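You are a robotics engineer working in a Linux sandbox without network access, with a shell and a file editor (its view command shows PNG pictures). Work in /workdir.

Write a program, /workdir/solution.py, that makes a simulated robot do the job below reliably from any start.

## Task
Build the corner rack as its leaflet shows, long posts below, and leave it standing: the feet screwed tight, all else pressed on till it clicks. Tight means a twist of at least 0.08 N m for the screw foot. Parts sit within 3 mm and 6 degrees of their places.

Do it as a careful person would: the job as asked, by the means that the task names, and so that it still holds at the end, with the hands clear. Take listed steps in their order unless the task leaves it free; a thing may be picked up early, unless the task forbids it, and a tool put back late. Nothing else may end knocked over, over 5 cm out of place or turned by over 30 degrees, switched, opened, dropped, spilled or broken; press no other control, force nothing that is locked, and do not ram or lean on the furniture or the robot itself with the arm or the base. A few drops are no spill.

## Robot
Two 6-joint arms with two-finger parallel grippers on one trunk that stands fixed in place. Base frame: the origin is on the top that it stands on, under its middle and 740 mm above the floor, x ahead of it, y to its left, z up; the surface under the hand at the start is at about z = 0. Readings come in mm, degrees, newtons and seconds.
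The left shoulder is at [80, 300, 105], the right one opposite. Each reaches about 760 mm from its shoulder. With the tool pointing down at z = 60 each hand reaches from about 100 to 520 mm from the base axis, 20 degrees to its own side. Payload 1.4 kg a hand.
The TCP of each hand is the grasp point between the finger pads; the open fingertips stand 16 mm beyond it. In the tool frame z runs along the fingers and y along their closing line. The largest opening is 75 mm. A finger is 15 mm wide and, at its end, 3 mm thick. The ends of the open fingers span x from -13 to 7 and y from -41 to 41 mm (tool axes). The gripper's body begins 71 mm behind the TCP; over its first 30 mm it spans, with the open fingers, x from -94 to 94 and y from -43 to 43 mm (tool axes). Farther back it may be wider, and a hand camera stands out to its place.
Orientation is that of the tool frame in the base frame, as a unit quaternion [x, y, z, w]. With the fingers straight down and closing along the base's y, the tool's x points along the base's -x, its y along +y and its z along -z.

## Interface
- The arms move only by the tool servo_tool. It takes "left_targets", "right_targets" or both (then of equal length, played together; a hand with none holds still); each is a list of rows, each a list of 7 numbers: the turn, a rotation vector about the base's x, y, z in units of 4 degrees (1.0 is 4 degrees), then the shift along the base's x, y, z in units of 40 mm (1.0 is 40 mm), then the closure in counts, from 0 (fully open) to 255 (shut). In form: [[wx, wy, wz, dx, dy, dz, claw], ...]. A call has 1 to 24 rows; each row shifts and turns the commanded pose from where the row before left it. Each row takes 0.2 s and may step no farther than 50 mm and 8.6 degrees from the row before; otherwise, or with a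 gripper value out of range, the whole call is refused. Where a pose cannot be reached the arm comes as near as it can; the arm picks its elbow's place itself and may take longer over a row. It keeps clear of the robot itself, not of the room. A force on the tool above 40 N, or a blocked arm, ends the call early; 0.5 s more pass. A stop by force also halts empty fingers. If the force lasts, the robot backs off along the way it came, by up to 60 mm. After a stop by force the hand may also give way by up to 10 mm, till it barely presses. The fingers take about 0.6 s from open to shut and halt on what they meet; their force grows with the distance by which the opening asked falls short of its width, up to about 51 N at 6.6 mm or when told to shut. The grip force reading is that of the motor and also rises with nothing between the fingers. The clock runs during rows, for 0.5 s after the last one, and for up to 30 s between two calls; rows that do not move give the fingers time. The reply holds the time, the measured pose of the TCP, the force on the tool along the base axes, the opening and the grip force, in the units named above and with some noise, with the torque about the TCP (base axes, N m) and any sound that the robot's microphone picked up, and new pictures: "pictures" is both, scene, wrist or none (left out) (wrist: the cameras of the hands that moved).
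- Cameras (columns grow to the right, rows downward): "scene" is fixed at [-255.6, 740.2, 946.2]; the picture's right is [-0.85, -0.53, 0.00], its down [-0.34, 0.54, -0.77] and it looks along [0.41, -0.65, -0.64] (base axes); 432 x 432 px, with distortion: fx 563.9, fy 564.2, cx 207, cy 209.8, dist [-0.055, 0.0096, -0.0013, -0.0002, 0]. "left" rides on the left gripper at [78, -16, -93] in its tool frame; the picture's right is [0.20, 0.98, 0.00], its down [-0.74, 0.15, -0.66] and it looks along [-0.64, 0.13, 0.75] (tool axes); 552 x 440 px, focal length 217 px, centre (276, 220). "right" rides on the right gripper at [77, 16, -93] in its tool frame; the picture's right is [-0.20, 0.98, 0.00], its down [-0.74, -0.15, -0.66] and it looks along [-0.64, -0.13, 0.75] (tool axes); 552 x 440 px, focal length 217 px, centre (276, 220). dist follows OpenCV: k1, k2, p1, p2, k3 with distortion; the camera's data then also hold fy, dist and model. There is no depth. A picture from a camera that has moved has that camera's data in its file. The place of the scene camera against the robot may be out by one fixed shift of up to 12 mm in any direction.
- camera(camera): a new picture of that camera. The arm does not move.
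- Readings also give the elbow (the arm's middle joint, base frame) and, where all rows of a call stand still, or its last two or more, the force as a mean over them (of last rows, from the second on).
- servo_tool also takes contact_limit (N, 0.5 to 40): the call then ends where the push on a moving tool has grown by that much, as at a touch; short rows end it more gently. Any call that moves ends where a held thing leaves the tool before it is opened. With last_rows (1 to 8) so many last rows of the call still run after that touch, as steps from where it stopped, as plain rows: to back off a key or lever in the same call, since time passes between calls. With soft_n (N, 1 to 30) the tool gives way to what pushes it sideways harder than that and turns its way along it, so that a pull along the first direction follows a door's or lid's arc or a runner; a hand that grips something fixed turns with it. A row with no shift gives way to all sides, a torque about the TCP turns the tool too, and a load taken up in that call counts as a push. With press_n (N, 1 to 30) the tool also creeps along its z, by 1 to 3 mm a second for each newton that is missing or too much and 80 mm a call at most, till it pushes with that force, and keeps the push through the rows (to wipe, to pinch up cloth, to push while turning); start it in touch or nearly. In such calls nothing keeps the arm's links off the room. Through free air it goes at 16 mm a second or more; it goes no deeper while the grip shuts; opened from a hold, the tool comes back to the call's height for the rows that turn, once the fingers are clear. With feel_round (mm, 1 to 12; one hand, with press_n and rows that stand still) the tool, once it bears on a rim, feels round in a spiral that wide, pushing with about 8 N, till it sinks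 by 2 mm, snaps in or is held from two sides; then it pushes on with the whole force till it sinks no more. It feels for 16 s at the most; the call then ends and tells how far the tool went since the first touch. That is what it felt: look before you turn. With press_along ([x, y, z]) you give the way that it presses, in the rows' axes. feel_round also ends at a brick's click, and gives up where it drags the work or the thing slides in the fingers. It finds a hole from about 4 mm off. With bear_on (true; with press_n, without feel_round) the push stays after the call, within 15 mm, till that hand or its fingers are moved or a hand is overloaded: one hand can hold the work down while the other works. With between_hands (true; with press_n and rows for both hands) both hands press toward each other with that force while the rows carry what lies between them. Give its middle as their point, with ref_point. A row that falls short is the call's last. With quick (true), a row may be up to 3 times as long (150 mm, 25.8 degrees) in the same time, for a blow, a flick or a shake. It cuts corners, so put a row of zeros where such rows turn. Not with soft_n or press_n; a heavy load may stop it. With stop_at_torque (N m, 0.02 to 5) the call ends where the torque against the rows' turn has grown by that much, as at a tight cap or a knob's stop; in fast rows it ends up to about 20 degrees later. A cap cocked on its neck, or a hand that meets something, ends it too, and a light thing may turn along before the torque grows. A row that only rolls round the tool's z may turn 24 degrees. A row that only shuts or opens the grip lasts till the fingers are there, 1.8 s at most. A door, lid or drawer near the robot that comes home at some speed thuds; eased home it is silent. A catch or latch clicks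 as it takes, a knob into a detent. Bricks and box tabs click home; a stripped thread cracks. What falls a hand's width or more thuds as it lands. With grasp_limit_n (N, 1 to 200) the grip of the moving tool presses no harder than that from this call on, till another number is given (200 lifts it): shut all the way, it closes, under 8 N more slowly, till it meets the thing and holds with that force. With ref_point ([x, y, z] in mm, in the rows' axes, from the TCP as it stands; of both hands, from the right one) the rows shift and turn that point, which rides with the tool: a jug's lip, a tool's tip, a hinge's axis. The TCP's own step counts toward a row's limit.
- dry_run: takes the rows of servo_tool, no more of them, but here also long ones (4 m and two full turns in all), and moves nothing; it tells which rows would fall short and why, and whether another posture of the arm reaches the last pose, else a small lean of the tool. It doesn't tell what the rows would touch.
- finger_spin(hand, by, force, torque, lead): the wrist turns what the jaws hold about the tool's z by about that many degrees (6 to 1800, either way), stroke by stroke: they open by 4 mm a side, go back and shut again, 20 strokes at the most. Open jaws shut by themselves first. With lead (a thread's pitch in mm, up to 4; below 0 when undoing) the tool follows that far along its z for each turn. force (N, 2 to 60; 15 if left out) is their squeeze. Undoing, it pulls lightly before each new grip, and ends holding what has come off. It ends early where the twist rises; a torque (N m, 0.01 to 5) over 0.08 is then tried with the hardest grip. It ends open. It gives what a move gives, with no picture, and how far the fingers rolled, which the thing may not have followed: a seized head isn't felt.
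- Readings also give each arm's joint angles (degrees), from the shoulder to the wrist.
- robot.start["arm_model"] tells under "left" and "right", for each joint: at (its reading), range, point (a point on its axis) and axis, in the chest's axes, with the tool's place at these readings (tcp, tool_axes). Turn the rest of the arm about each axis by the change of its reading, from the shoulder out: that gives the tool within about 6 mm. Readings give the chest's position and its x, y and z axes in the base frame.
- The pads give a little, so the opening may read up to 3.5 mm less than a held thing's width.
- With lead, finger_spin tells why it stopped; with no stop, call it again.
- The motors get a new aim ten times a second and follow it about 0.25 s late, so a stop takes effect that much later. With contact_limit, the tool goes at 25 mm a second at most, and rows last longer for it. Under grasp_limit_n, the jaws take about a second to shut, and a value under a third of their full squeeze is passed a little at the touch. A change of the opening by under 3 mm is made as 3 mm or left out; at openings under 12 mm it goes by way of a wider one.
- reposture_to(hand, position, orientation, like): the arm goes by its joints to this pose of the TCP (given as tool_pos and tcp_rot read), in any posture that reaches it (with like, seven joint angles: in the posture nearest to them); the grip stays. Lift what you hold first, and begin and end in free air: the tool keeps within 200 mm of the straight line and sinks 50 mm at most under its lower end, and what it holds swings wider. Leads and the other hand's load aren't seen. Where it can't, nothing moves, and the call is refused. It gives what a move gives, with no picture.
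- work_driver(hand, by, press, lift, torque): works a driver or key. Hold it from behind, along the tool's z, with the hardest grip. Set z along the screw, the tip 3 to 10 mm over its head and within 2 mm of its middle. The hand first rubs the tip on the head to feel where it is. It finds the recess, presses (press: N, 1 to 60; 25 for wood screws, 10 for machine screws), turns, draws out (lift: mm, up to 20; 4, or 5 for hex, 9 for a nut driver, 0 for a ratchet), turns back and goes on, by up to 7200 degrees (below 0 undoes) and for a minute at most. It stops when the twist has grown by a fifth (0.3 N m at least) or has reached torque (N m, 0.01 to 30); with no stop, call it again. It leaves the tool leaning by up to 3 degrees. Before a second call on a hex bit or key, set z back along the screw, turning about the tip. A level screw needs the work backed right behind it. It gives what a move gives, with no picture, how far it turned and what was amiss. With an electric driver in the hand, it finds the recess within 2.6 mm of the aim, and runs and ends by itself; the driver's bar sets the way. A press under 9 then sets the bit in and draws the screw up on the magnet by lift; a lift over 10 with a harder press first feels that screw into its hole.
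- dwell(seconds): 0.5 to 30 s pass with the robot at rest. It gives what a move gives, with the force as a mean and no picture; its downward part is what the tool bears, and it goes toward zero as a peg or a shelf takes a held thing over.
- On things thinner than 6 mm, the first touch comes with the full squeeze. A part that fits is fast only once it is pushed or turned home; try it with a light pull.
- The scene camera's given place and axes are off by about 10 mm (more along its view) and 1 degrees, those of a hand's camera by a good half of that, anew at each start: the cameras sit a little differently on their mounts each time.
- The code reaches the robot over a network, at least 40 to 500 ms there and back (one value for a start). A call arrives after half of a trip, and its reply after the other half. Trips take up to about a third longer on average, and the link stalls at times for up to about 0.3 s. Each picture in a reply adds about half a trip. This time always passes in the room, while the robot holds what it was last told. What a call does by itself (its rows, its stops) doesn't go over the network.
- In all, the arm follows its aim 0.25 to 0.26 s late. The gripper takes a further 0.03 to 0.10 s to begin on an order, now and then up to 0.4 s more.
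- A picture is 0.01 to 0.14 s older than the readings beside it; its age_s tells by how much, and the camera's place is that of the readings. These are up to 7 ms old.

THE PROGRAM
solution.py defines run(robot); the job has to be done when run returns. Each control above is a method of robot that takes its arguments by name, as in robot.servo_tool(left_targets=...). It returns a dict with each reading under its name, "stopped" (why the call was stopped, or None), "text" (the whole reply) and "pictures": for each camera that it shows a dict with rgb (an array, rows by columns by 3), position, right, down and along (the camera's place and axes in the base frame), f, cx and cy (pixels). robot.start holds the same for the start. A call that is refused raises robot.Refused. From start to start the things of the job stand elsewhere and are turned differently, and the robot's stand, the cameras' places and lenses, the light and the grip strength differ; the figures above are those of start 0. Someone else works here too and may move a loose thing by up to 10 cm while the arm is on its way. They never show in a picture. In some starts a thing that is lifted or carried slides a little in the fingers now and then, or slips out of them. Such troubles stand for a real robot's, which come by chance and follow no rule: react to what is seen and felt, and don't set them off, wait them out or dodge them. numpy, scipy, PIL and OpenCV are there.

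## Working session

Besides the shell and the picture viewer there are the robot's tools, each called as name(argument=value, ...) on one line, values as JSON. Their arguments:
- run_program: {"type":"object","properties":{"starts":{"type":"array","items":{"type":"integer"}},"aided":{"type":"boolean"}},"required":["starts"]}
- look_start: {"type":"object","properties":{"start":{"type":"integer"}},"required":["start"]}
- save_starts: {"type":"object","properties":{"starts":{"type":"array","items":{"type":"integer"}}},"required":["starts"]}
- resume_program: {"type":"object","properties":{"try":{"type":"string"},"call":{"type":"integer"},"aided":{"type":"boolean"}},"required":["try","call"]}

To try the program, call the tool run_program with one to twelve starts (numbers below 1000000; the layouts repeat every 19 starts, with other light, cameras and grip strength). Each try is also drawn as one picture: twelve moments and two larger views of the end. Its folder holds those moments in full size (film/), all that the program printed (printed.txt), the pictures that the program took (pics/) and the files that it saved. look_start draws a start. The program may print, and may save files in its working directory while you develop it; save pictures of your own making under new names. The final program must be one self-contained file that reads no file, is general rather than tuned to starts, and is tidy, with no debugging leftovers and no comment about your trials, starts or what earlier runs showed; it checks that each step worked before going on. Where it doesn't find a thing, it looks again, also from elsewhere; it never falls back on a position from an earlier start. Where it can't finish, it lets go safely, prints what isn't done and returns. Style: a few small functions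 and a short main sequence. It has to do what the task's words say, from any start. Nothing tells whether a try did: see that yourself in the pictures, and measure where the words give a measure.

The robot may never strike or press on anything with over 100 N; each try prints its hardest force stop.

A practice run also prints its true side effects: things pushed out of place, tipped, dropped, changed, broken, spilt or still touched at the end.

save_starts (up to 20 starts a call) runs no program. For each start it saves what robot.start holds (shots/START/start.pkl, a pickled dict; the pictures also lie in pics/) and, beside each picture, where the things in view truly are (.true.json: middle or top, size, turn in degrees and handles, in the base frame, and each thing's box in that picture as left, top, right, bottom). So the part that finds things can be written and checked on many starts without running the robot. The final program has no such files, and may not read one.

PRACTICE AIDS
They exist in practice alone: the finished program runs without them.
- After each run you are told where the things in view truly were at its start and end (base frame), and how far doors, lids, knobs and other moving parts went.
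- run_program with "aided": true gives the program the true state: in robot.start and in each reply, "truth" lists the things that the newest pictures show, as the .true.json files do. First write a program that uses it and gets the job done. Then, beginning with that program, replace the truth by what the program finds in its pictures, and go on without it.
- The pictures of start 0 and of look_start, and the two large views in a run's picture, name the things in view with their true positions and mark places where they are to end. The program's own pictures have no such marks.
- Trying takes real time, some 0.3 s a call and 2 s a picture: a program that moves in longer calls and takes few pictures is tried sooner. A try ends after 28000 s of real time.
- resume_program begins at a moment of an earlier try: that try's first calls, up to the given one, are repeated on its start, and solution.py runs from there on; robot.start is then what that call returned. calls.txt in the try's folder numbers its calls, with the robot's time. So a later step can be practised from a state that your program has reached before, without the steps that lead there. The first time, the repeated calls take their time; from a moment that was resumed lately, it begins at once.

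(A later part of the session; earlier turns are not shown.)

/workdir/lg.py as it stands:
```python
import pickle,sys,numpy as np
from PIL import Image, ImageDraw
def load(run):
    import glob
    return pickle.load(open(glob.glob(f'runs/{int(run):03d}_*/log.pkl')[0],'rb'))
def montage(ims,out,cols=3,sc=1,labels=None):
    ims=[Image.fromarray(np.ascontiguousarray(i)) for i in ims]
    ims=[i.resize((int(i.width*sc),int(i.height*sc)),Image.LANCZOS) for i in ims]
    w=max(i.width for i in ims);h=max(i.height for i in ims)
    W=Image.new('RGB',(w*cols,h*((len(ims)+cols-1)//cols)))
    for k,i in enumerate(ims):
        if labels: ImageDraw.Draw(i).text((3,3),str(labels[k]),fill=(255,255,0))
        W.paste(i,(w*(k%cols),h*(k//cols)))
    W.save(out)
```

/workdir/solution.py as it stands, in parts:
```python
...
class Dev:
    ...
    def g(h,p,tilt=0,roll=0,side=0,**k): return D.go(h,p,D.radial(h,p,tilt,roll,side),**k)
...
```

View /workdir/v/m.png

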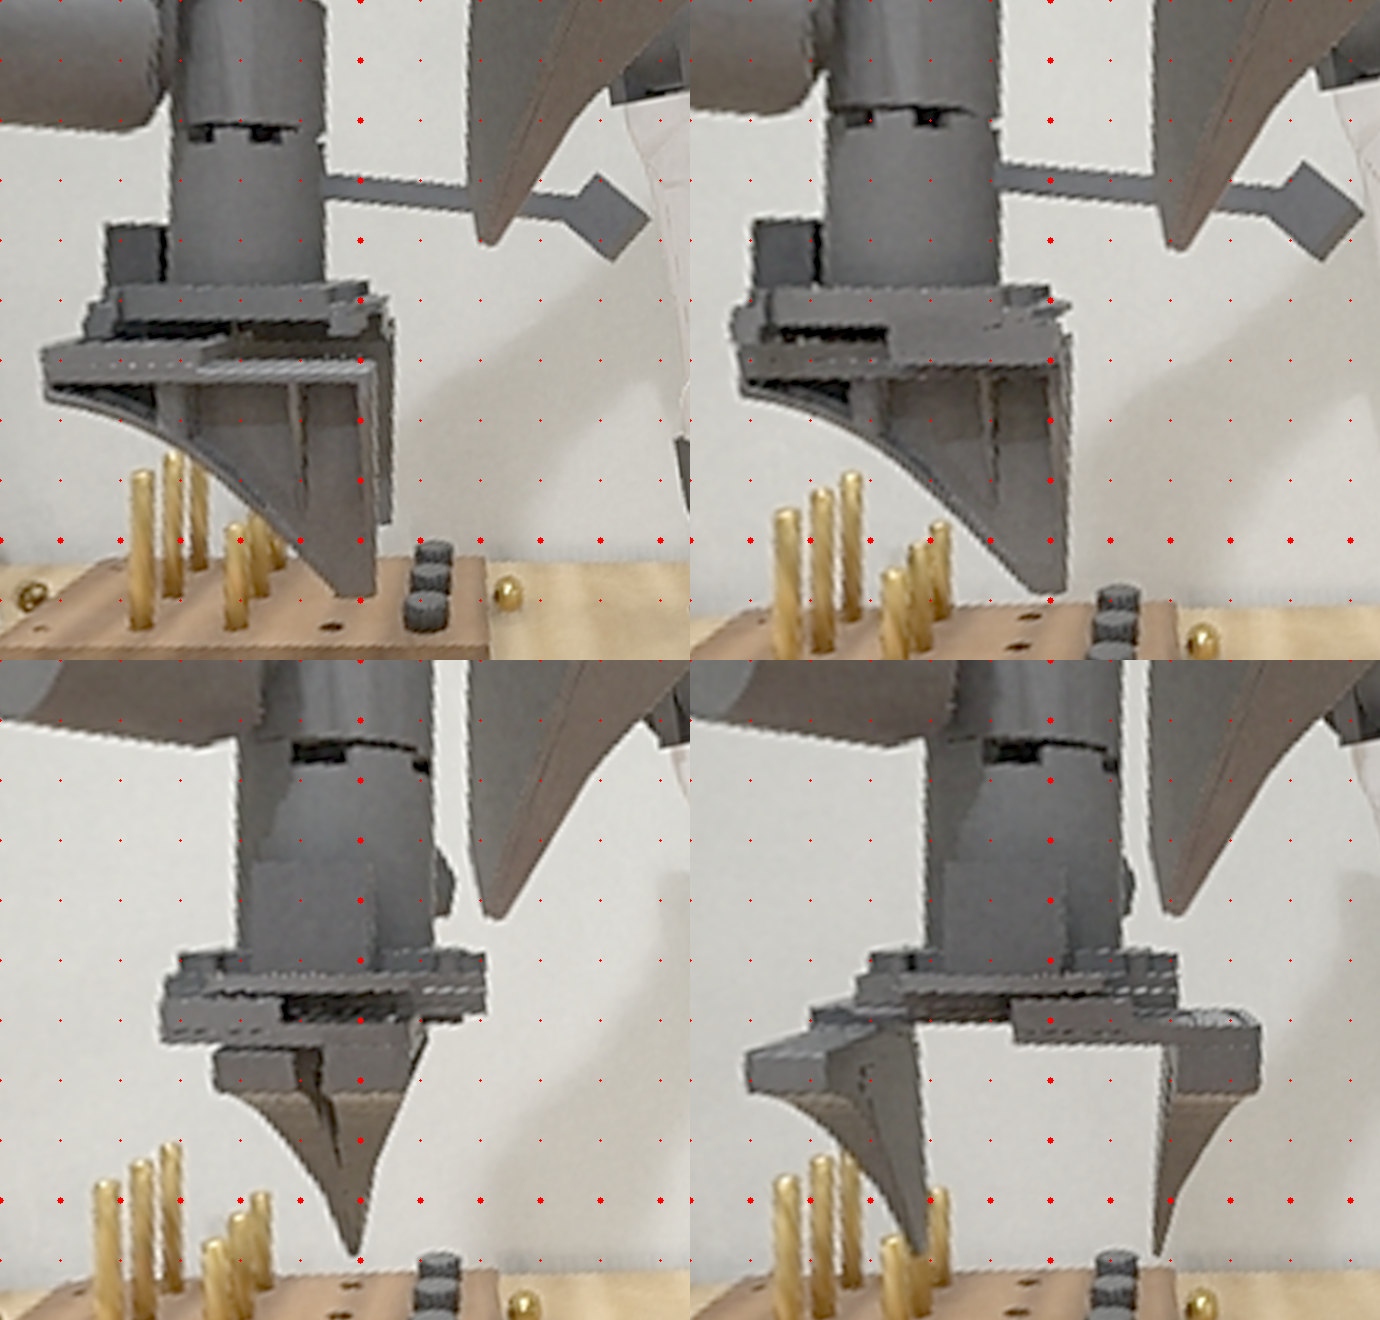

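```bash
cd /workdir
mkdir -p src; cat > src/a_geo.py <<'E'
"""Builds the corner rack: feet, long posts, pink tray, short posts, white tray, finials, guard rail.

Lengths are in mm and poses are 4 x 4 matrices in the base frame. The arms are first calibrated on the
trays' hole patterns; every part is then measured in the hand cameras before it is gripped or set in.
"""
import itertools

import cv2
import numpy as np
from scipy.ndimage import map_coordinates
from scipy.optimize import least_squares
from scipy.spatial import cKDTree
from scipy.spatial.transform import Rotation

UP = np.array([0.0, 0.0, 1.0])


class Trouble(Exception):
    """A step that could not be done."""


# ---------------------------------------------------------------- poses

def turn(axis, degrees):
    """Turn about axis 0, 1 or 2; an array of angles gives an array of poses."""
    a = np.radians(degrees)
    i, j = (axis + 1) % 3, (axis + 2) % 3
    T = np.tile(np.eye(4), np.shape(a) + (1, 1))
    T[..., i, i] = T[..., j, j] = np.cos(a)
    T[..., j, i], T[..., i, j] = np.sin(a), -np.sin(a)
    return T


def shift(x=0.0, y=0.0, z=0.0):
    p = np.stack(np.broadcast_arrays(x, y, z), -1)
    T = np.tile(np.eye(4), p.shape[:-1] + (1, 1))
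    T[..., :3, 3] = p
    return T


def pose(R, p):
    T = shift(*p)
    T[:3, :3] = R
    return T


def inv(T):
    return np.linalg.inv(T)


def place(T, points):
    """Points (n x 3) carried by one pose or by an array of poses."""
    return np.asarray(points, float) @ np.swapaxes(T[..., :3, :3], -1, -2) + T[..., None, :3, 3]


def spot(T, point):
    return place(T, [point])[..., 0, :]


def nudge(T, step, about=(0, 0, 0)):
    """T turned (degrees) about its own point and shifted, both along the base axes."""
    c = spot(T, about)
    return pose(Rotation.from_rotvec(step[:3], degrees=True).as_matrix(), c + step[3:]) @ shift(*-c) @ T


def gap(A, B, about=(0, 0, 0)):
    """The step that nudges B onto A."""
    w = Rotation.from_matrix(A[:3, :3] @ B[:3, :3].T).as_rotvec(degrees=True)
    return np.r_[w, spot(A, about) - spot(B, about)]


def norm(v):
    return np.linalg.norm(v, axis=-1)


def unit(v):
    return v / (norm(v)[..., None] + 1e-12)


def heading(v):
    return np.degrees(np.arctan2(v[..., 1], v[..., 0]))


def lean(T):
    """Degrees between a pose's z axis and the vertical."""
    return np.degrees(np.arccos(np.clip(T[..., 2, 2], -1, 1)))


def grid(*ranges):
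    return [g.ravel() for g in np.meshgrid(*ranges, indexing="ij")]


# ---------------------------------------------------------------- arm kinematics
# Joints: swing, shoulder, elbow, wrist pitch, wrist side, roll.

UPPER_ARM, FOREARM, ELBOW_KINK, WRIST = 264.0, 252.2, 13.77, 74.0
SHOULDER, TCP_FROM_WRIST = (20.0, 0.0, 105.0), np.array([44.0, 0.0, 166.3])
JOINT_LOW = np.array([-120.0, -88, 2, -88, -88, -118])
JOINT_HIGH = np.array([120.0, 118, 175, 88, 88, 118])


def links(base, q):
    """Poses of the shoulder, elbow, pitch joint, side joint and tool."""
    q = np.moveaxis(np.asarray(q, float), -1, 0)
    shoulder = shift(*base) @ turn(2, q[0]) @ shift(*SHOULDER) @ turn(1, q[1])
    elbow = shoulder @ shift(z=UPPER_ARM) @ turn(1, q[2] - ELBOW_KINK)
    pitch = elbow @ shift(z=FOREARM) @ turn(1, q[3] + ELBOW_KINK)
    side = pitch @ shift(z=WRIST) @ turn(0, q[4])
    return shoulder, elbow, pitch, side, side @ turn(2, q[5]) @ shift(*TCP_FROM_WRIST)


def joints_for(base, T):
    """Joint angles for tool poses; NaN where the arm is too short."""
    wrist = spot(T, -TCP_FROM_WRIST) - base
    swing = heading(wrist)
    R = (turn(2, -swing) @ T)[..., :3, :3]
    pitch = np.arctan2(R[..., 0, 2], R[..., 2, 2]) % (2 * np.pi)
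    side, roll = np.arcsin(np.clip(-R[..., 1, 2], -1, 1)), np.arctan2(R[..., 1, 0], R[..., 1, 1])
    out = norm(wrist[..., :2]) - SHOULDER[0] - WRIST * np.sin(pitch)
    up = wrist[..., 2] - SHOULDER[2] - WRIST * np.cos(pitch)
    cosine = (out ** 2 + up ** 2 - UPPER_ARM ** 2 - FOREARM ** 2) / (2 * UPPER_ARM * FOREARM)
    bend = np.arccos(np.where(np.abs(cosine) <= 1, cosine, np.nan))
    upper = np.arctan2(out, up) - np.arctan2(FOREARM * np.sin(bend), UPPER_ARM + FOREARM * np.cos(bend))
    elbow = bend + np.radians(ELBOW_KINK)
    return np.degrees(np.stack([np.radians(swing), upper, elbow, pitch - upper - elbow, side, roll], -1))


def joint_room(q):
    """Degrees left to the nearest joint limit."""
    return np.nan_to_num(np.minimum(q - JOINT_LOW, JOINT_HIGH - q).min(-1), nan=-99.0)


def tool_at(point, toward, tilt=0.0, roll=0.0, side=0.0):
    """Tool pose: straight down, then tilted so that the fingers point along the heading `toward`."""
    return shift(*point) @ turn(2, toward) @ turn(1, 180 - np.asarray(tilt)) @ turn(0, side) @ turn(2, roll)
E
cat > rec.py <<'E'


# ---- DEV: recorder
import pickle as _pk, traceback as _tb
class Rec:
    def __init__(s,robot):
        s._r=robot; s.start=robot.start; s.Refused=robot.Refused; s.log=[dict(robot.start,call='start',kw={})]
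    def __getattr__(s,n):
        def f(**kw):
            r=getattr(s._r,n)(**kw); s.log.append(dict(r,call=n,kw=kw)); return r
        return f
    def save(s): _pk.dump(s.log,open('log.pkl','wb'))
E
cat > t1.py <<'E'
exec(open('src/a_geo.py').read())
from lg import *
L=load(4)
for i in (0,12,17,80,84):
  for h in ('left','right'):
    r=L[i]; base=np.array([60,300 if h=='left' else -300,0.]); T=pose(Rotation.from_quat(r[h+'_tcp_rot']).as_matrix(),r[h+'_tool_pos'])
    q=joints_for(base,T); print(h,q.round(1),r[h+'_joint angles'],np.abs(links(base,q)[-1]-T).max().round(4))
E
python3 t1.py
cat src/a_geo.py rec.py > solution.py; cat >> solution.py <<'E'
def run(robot):
    robot=Rec(robot)
    B={'left':np.array([60,300,0.]),'right':np.array([60,-300,0.])}
    st={'r':robot.start}
    def now(h): r=st['r']; return pose(Rotation.from_quat(r[h+'_tcp_rot']).as_matrix(),r[h+'_tool_pos'])
    def go(h,T,pics='wrist'):
        q0,q1=joints_for(B[h],now(h)),joints_for(B[h],T)
        if joint_room(q1)<0: print('unreachable',h,T[:3,3],q1); return
        for n in range(2,60):
            P=links(B[h],np.linspace(q0,q1,n))[-1]; S=np.array([gap(b,a) for a,b in zip(P,P[1:])])
            if norm(S[:,:3]).max()<8 and norm(S[:,3:]).max()<35: break
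        rows=[list(s/[4,4,4,40,40,40])+[0] for s in S]+[[0]*7]
        while rows:
            st['r']=r=robot.servo_tool(**{h+'_targets':rows[:24]},pictures=pics if len(rows)<=24 else 'none'); rows=rows[24:]
        if r['stopped'] or any('reach' in k for k in r): print(h,T[:3,3],r['stopped'],[v for k,v in r.items() if 'reach' in k])
    def pol(h,r,az,z,tilt=0,roll=0,side=0,pics='wrist'):
        go(h,tool_at(B[h]+[r*np.cos(np.radians(az)),r*np.sin(np.radians(az)),z],az,tilt,roll,side),pics)
    pol('right',337,0,165,10,pics='none'); pol('left',337,0,165,10,pics='none')
    for a in [(420,15,180,22),(420,-12,180,22),(310,-18,165,8),(200,-28,160,4),(190,15,155,3),(190,55,145,0),(300,10,165,8),(300,45,145,2),(390,40,150,15)]: pol('right',*a)
    for a in [(330,35,130,5,60),(330,35,130,5,-60),(330,35,130,10,0,25),(330,35,130,10,0,-25),(400,32,130,35)]: pol('right',*a)
    pol('right',250,0,200,20,pics='none')
    for a in [(420,-25,150,18),(320,-35,145,3),(200,-50,145,0),(290,-65,145,0),(400,-50,150,15),(270,-45,130,0,60),(270,-45,130,0,-60),(270,-45,130,5,0,25),(270,-45,130,5,0,-25),(330,-45,130,35)]: pol('left',*a)
    robot.save()
E
```

```text
left [-0.4 25.3 75.6 80.1  0.3 -0.3] [0.4, 25.2, 0.0, 75.6, 80.0, 89.7, 0.4] 0.0
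right [ 0.3 25.8 73.6 81.8 -0.4  0.3] [0.4, 25.9, 0.0, 73.6, 81.9, 89.7, 0.4] 0.0
left [-0.4 25.3 75.6 80.1  0.3 -0.3] [0.5, 25.2, 0.0, 75.6, 80.0, 89.7, 0.4] 0.0
right [21.8 27.2 74.2 74.2 -0.3 40.1] [21.8, 27.1, 0.0, 74.3, 74.1, 89.6, 40.0] 0.0
left [-0.4 25.3 75.6 80.1  0.3 -0.3] [0.5, 25.2, 0.0, 75.6, 80.0, 89.7, 0.4] 0.0
right [ 18.   26.7  75.9  70.5 -20.8  -9. ] [18.0, 26.7, 0.0, 75.9, 70.5, 69.3, -9.0] 0.0
left [-47.1  13.   97.5  72.7 -18.9 -10.5] [47.2, 13.1, 0.0, 97.5, 72.7, 108.9, 10.5] 0.0
right [-1.600e+01 -1.160e+01  1.091e+02  7.210e+01 -1.000e-01 -2.000e-01] [-16.0, -11.5, 0.0, 109.1, 72.1, 90.0, -0.2] 0.0
left [-52.8  51.5  32.8  70.1  -0.1   0.1] [52.7, 51.6, 0.0, 32.7, 70.2, 90.1, -0.1] 0.0
right [-1.600e+01 -1.150e+01  1.091e+02  7.220e+01 -1.000e-01 -2.000e-01] [-16.0, -11.5, 0.0, 109.1, 72.2, 90.0, -0.2] 0.0
```

run_program(starts=[1,2,3], aided=true)

```text
start 1: the program ran to its end; ended at 67 s after 27 calls; force stops 0; side effects: none; picture: runs/008_start1/film.png
truly, at the start (base frame, mm): grey corner tray middle [314.0, -177.0, 15.0], turned 96.0 degrees; screw foot middle [209.0, -363.0, 23.0], turned -97.0 degrees; screw foot middle [202.0, -419.0, 23.0], turned -97.0 degrees; screw foot middle [195.0, -474.0, 23.0], turned -97.0 degrees; long post middle [376.0, -383.0, 59.0], turned -97.0 degrees; long post middle [369.0, -439.0, 59.0], turned -97.0 degrees; long post middle [362.0, -495.0, 59.0], turned -97.0 degrees; pink corner tray middle [175.0, 57.0, 15.0], turned -92.0 degrees; short post middle [320.0, -377.0, 43.0], turned -97.0 degrees; short post middle [313.0, -432.0, 43.0], turned -97.0 degrees; short post middle [307.0, -488.0, 43.0], turned -97.0 degrees; white corner tray middle [404.0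, 62.0, 15.0], turned 96.0 degrees; post finial middle [451.0, -352.0, 11.0], turned 156.0 degrees; post finial middle [544.0, -459.0, 11.0], turned -67.0 degrees; guard rail middle [451.0, -183.0, 4.0], turned 65.0 degrees; drawer knob middle [380.0, 270.0, 20.0], turned -90.0 degrees
truly, at the end (base frame, mm): grey corner tray middle [314.0, -177.0, 15.0], turned 96.0 degrees; screw foot middle [209.0, -363.0, 23.0], turned -97.0 degrees; screw foot middle [202.0, -419.0, 23.0], turned -97.0 degrees; screw foot middle [195.0, -474.0, 23.0], turned -97.0 degrees; long post middle [376.0, -383.0, 59.0], turned -97.0 degrees; long post middle [369.0, -439.0, 59.0], turned -97.0 degrees; long post middle [362.0, -495.0, 59.0], turned -97.0 degrees; pink corner tray middle [175.0, 57.0, 15.0], turned -92.0 degrees; short post middle [320.0, -377.0, 43.0], turned -97.0 degrees; short post middle [313.0, -432.0, 43.0], turned -97.0 degrees; short post middle [307.0, -488.0, 43.0], turned -97.0 degrees; white corner tray middle [404.0, 62.0, 15.0], turned 96.0 degrees; post finial middle [451.0, -352.0, 11.0], turned 156.0 degrees; post finial middle [148.0, -428.0, 11.0], turned 129.0 degrees; post finial middle [544.0, -459.0, 11.0], turned -67.0 degrees; guard rail middle [451.0, -183.0, 4.0], turned 65.0 degrees

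start 2: the program ran to its end; ended at 64 s after 27 calls; force stops 0; side effects: none; picture: runs/008_start2/film.png
truly, at the start (base frame, mm): grey corner tray middle [365.0, -65.0, 15.0], turned 86.0 degrees; screw foot middle [270.0, -254.0, 23.0], turned -90.0 degrees; screw foot middle [270.0, -310.0, 23.0], turned -90.0 degrees; screw foot middle [270.0, -366.0, 23.0], turned -90.0 degrees; long post middle [438.0, -254.0, 59.0], turned -90.0 degrees; long post middle [438.0, -310.0, 59.0], turned -90.0 degrees; long post middle [438.0, -366.0, 59.0], turned -90.0 degrees; pink corner tray middle [209.0, 153.0, 15.0], turned 168.0 degrees; short post middle [382.0, -254.0, 43.0], turned -90.0 degrees; short post middle [382.0, -310.0, 43.0], turned -90.0 degrees; short post middle [382.0, -366.0, 43.0], turned -90.0 degrees; white corner tray middle [447.0, 186.0, 15.0], turned -101.0 degrees; post finial middle [215.0, -210.0, 11.0], turned 80.0 degrees; post finial middle [244.0, -46.0, 11.0], turned 124.0 degrees; post finial middle [322.0, -437.0, 11.0], turned -102.0 degrees; guard rail middle [515.0, -363.0, 15.0], turned -144.0 degrees
truly, at the end (base frame, mm): grey corner tray middle [365.0, -65.0, 15.0], turned 86.0 degrees; screw foot middle [270.0, -254.0, 23.0], turned -90.0 degrees; screw foot middle [270.0, -310.0, 23.0], turned -90.0 degrees; screw foot middle [270.0, -366.0, 23.0], turned -90.0 degrees; long post middle [438.0, -254.0, 59.0], turned -90.0 degrees; long post middle [438.0, -310.0, 59.0], turned -90.0 degrees; long post middle [438.0, -366.0, 59.0], turned -90.0 degrees; pink corner tray middle [209.0, 153.0, 15.0], turned 168.0 degrees; short post middle [382.0, -254.0, 43.0], turned -90.0 degrees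; short post middle [382.0, -310.0, 43.0], turned -90.0 degrees; short post middle [382.0, -366.0, 43.0], turned -90.0 degrees; white corner tray middle [447.0, 186.0, 15.0], turned -101.0 degrees; post finial middle [215.0, -210.0, 11.0], turned 80.0 degrees; post finial middle [244.0, -46.0, 11.0], turned 124.0 degrees; post finial middle [322.0, -437.0, 11.0], turned -102.0 degrees; guard rail middle [515.0, -363.0, 15.0], turned -144.0 degrees
right [ 236.58951857 -393.89431256  160.        ] stopped in row 6 (right hand): the arm was blocked (hand on something outside); the commanded pose is now the measured one []

start 3: the program ran to its end; ended at 67 s after 27 calls; force stops 0; side effects: none; picture: runs/008_start3/film.png
truly, at the start (base frame, mm): grey corner tray middle [298.0, -189.0, 15.0], turned 91.0 degrees; screw foot middle [270.0, -354.0, 23.0], turned -90.0 degrees; screw foot middle [270.0, -410.0, 23.0], turned -90.0 degrees; screw foot middle [270.0, -466.0, 23.0], turned -90.0 degrees; long post middle [438.0, -354.0, 59.0], turned -90.0 degrees; long post middle [438.0, -410.0, 59.0], turned -90.0 degrees; long post middle [438.0, -466.0, 59.0], turned -90.0 degrees; pink corner tray middle [173.0, 56.0, 15.0], turned 74.0 degrees; short post middle [382.0, -354.0, 43.0], turned -90.0 degrees; short post middle [382.0, -410.0, 43.0], turned -90.0 degrees; short post middle [382.0, -466.0, 43.0], turned -90.0 degrees; white corner tray middle [406.0, 85.0, 15.0], turned -99.0 degrees; post finial middle [495.0, -222.0, 11.0], turned 76.0 degrees; post finial middle [197.0, -414.0, 11.0], turned 58.0 degrees; post finial middle [302.0, -522.0, 11.0], turned -54.0 degrees; guard rail middle [489.0, -410.0, 30.0], turned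 -90.0 degrees
truly, at the end (base frame, mm): grey corner tray middle [298.0, -189.0, 15.0], turned 91.0 degrees; screw foot middle [270.0, -354.0, 23.0], turned -90.0 degrees; screw foot middle [270.0, -410.0, 23.0], turned -90.0 degrees; screw foot middle [270.0, -466.0, 23.0], turned -90.0 degrees; long post middle [438.0, -354.0, 59.0], turned -90.0 degrees; long post middle [438.0, -410.0, 59.0], turned -90.0 degrees; long post middle [438.0, -466.0, 59.0], turned -90.0 degrees; pink corner tray middle [173.0, 56.0, 15.0], turned 74.0 degrees; short post middle [382.0, -354.0, 43.0], turned -90.0 degrees; short post middle [382.0, -410.0, 43.0], turned -90.0 degrees; short post middle [382.0, -466.0, 43.0], turned -90.0 degrees; white corner tray middle [406.0, 85.0, 15.0], turned -99.0 degrees; post finial middle [495.0, -222.0, 11.0], turned 76.0 degrees; post finial middle [197.0, -414.0, 11.0], turned 58.0 degrees; post finial middle [302.0, -522.0, 11.0], turned -54.0 degrees; guard rail middle [489.0, -410.0, 30.0], turned -90.0 degrees
```

```bash
ls /workdir/runs
```

```text
002_start1
003_start0
004_start0
005_start0
006_start0
007_start0
008_start1
008_start2
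008_start3
```

```bash
cd /workdir; cat >> lg.py <<'E'
def ld(run,s):
    return pickle.load(open(f'runs/{int(run):03d}_start{s}/log.pkl','rb'))
E
cat > t2.py <<'E'
from lg import *
import cv2
def top(p,z=0,x0=60,x1=700,y0=-640,y1=300,s=.9):
    X,Y=np.meshgrid(np.arange(x1,x0,-1/s),np.arange(y1,y0,-1/s),indexing='ij')
    d=np.stack([X,Y,X*0+z],-1)-p['position']
    w=np.maximum(d@p['along'],1e-3); u,v=p['f']*(d@p['right'])/w+p['cx'],p['f']*(d@p['down'])/w+p['cy']
    im=cv2.remap(p['rgb'],u.astype('f4'),v.astype('f4'),cv2.INTER_LINEAR)
    ok=(u>0)&(u<551)&(v>0)&((v<160)|((v<330)&(u>225)&(u<330)))
    return im,np.where(ok,norm(d)/np.abs(d[...,2])*norm(d),1e9)
norm=lambda v:np.linalg.norm(v,axis=-1)
ims=[]
for s in (1,2,3):
    L=ld(8,s); A=[top(p) for r in L[1:] for p in r['pictures'].values()]
    C=np.array([a[1] for a in A]); k=C.argmin(0); im=np.take_along_axis(np.array([a[0] for a in A]),k[None,...,None],0)[0]; im[C.min(0)>1e8]=0
    for x in range(100,700,100):
        for y in range(-600,300,100): cv2.circle(im,(int((300-y)*.9),int((700-x)*.9)),2,(255,0,0) if y else (0,0,255),-1)
    ims.append(im)
montage(ims,'v/m.png',2)
E
python3 t2.py
```

```text
(no output)
```

View /workdir/v/m.png

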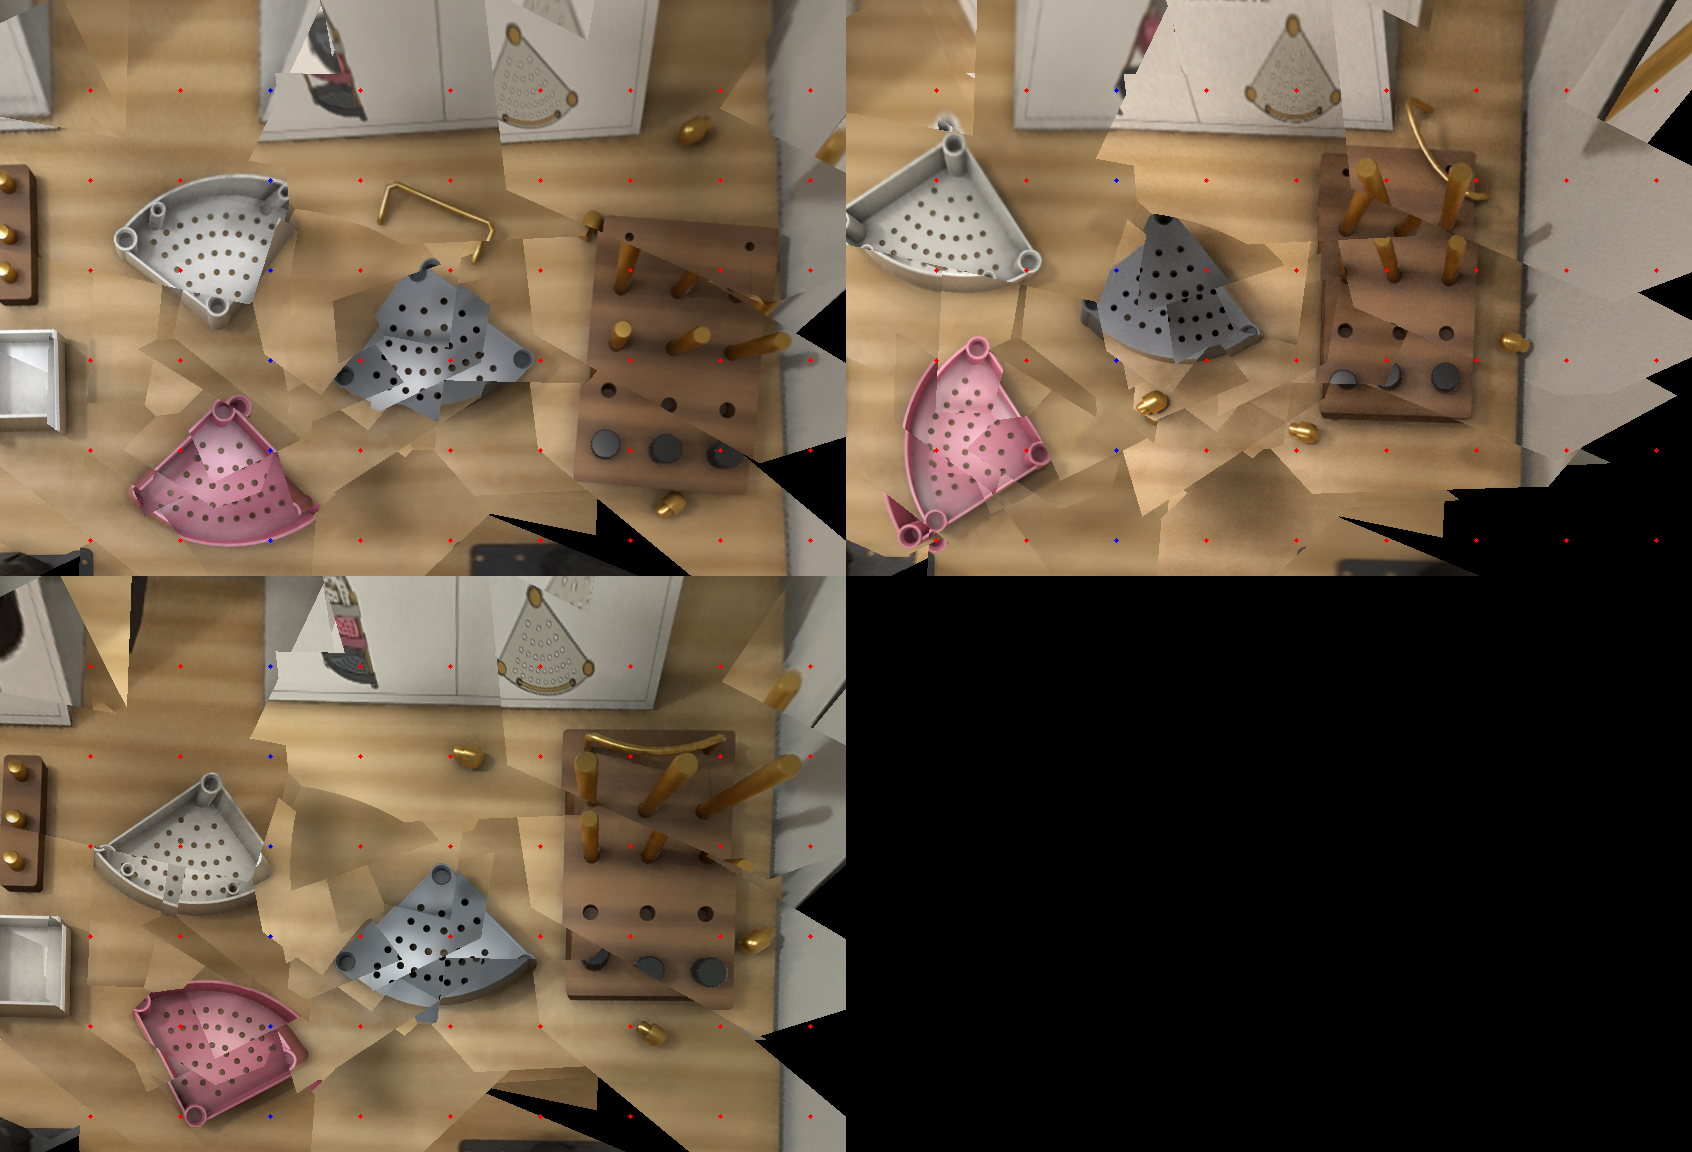

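```bash
cd /workdir; cat > t3.py <<'E'
exec(open('src/a_geo.py').read())
from lg import *
L=ld(8,2)
for i,r in enumerate(L):
    if r['stopped']:
        T=pose(Rotation.from_quat(r['right_tcp_rot']).as_matrix(),r['right_tool_pos']); print(i,T.round(2),r['right_ft_force'],r['right_ft_torque'])
        print(place(T,[[-100,68,-55],[-100,-68,-55],[-95,45,-70],[-95,-45,-70],[-125,28,-170],[-125,-28,-170]]).round())
montage([L[i]['pictures']['right']['rgb'][::-1,::-1] for i in (4,5,6)]+[ld(8,3)[i]['pictures']['right']['rgb'][::-1,::-1] for i in (4,5,6)],'v/m.png',3,1.1)
E
python3 t3.py
```

```text
6 [[-9.600e-01  1.500e-01  2.300e-01  3.135e+02]
 [ 1.900e-01  9.800e-01  1.200e-01 -3.674e+02]
 [-2.000e-01  1.600e-01 -9.700e-01  1.630e+02]
 [ 0.000e+00  0.000e+00  0.000e+00  1.000e+00]] [-1.5, 2.4, -2.1] [0.02, -0.04, 0.04]
[[ 408. -326.  247.]
 [ 387. -459.  226.]
 [ 396. -350.  257.]
 [ 382. -437.  243.]
 [ 399. -384.  357.]
 [ 391. -439.  348.]]
```

View /workdir/v/m.png

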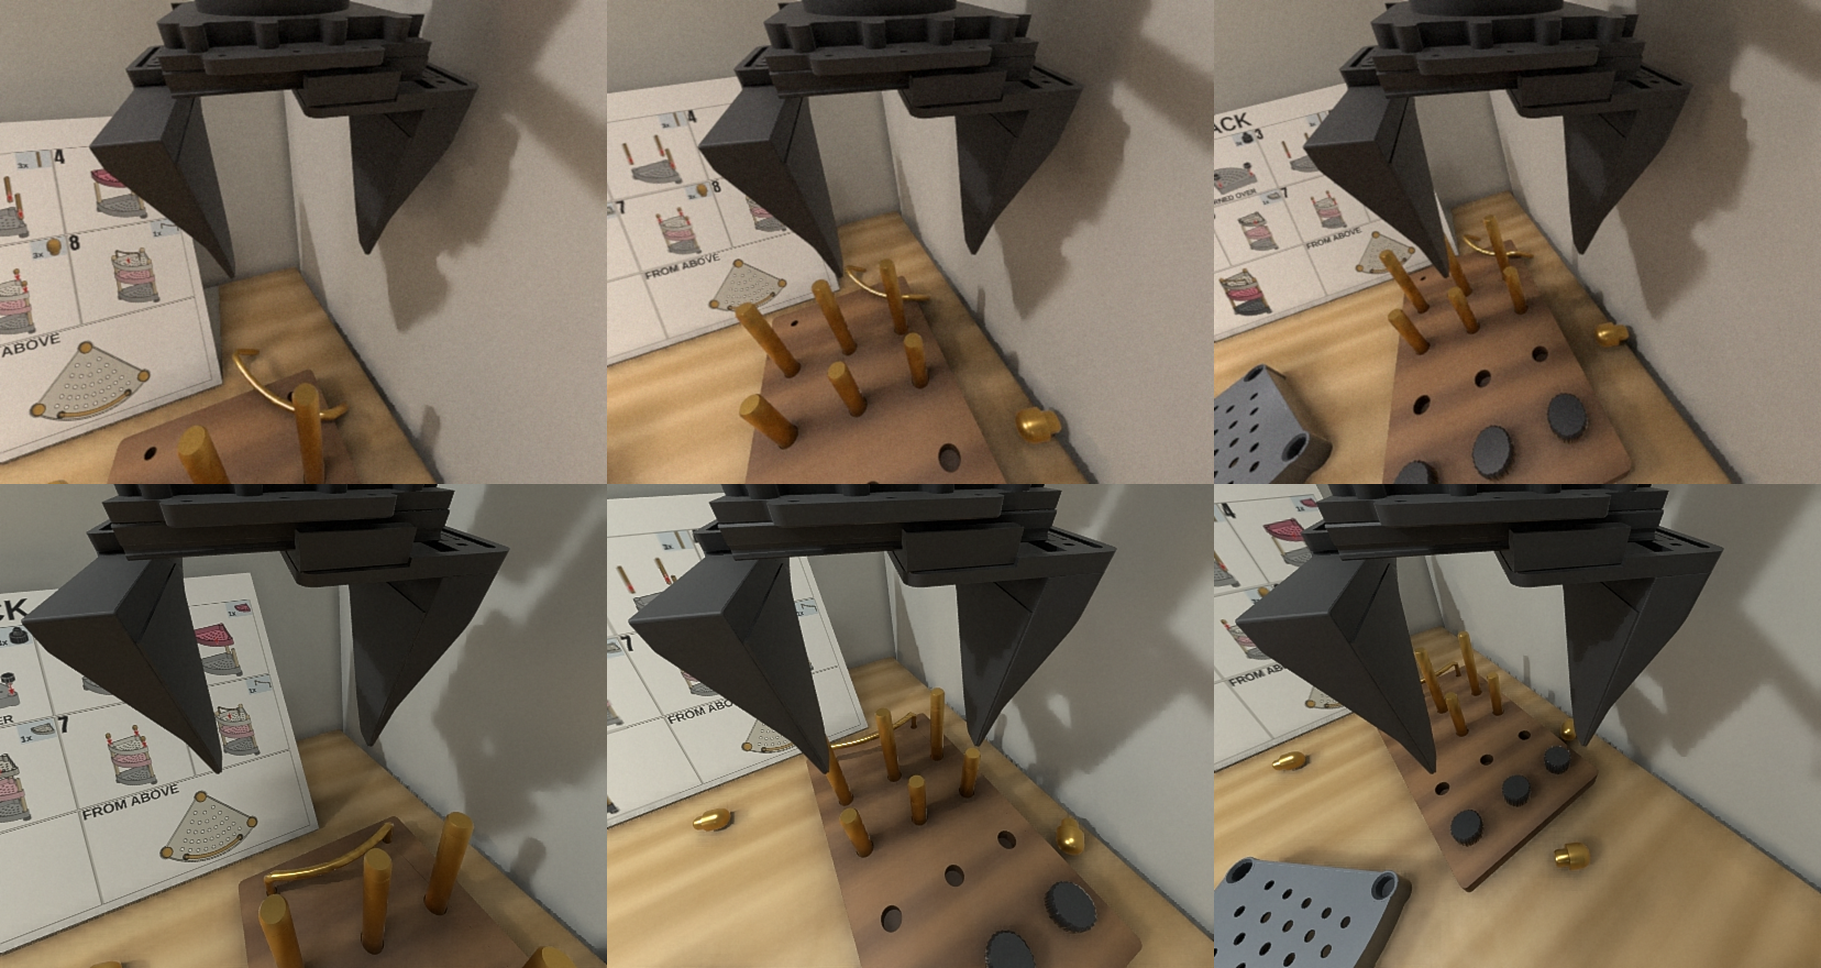

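```bash
cd /workdir
sed -i 's/\[(420,15,180,22),(420,-12,180,22),(310,-18,165,8),(200,-28,160,4),(190,15,155,3)/[(420,18,180,22),(430,-4,180,22),(330,-6,165,9),(230,-8,160,4),(150,-8,150,6),(170,25,150,3)/' solution.py
```

```text
(no output)
```

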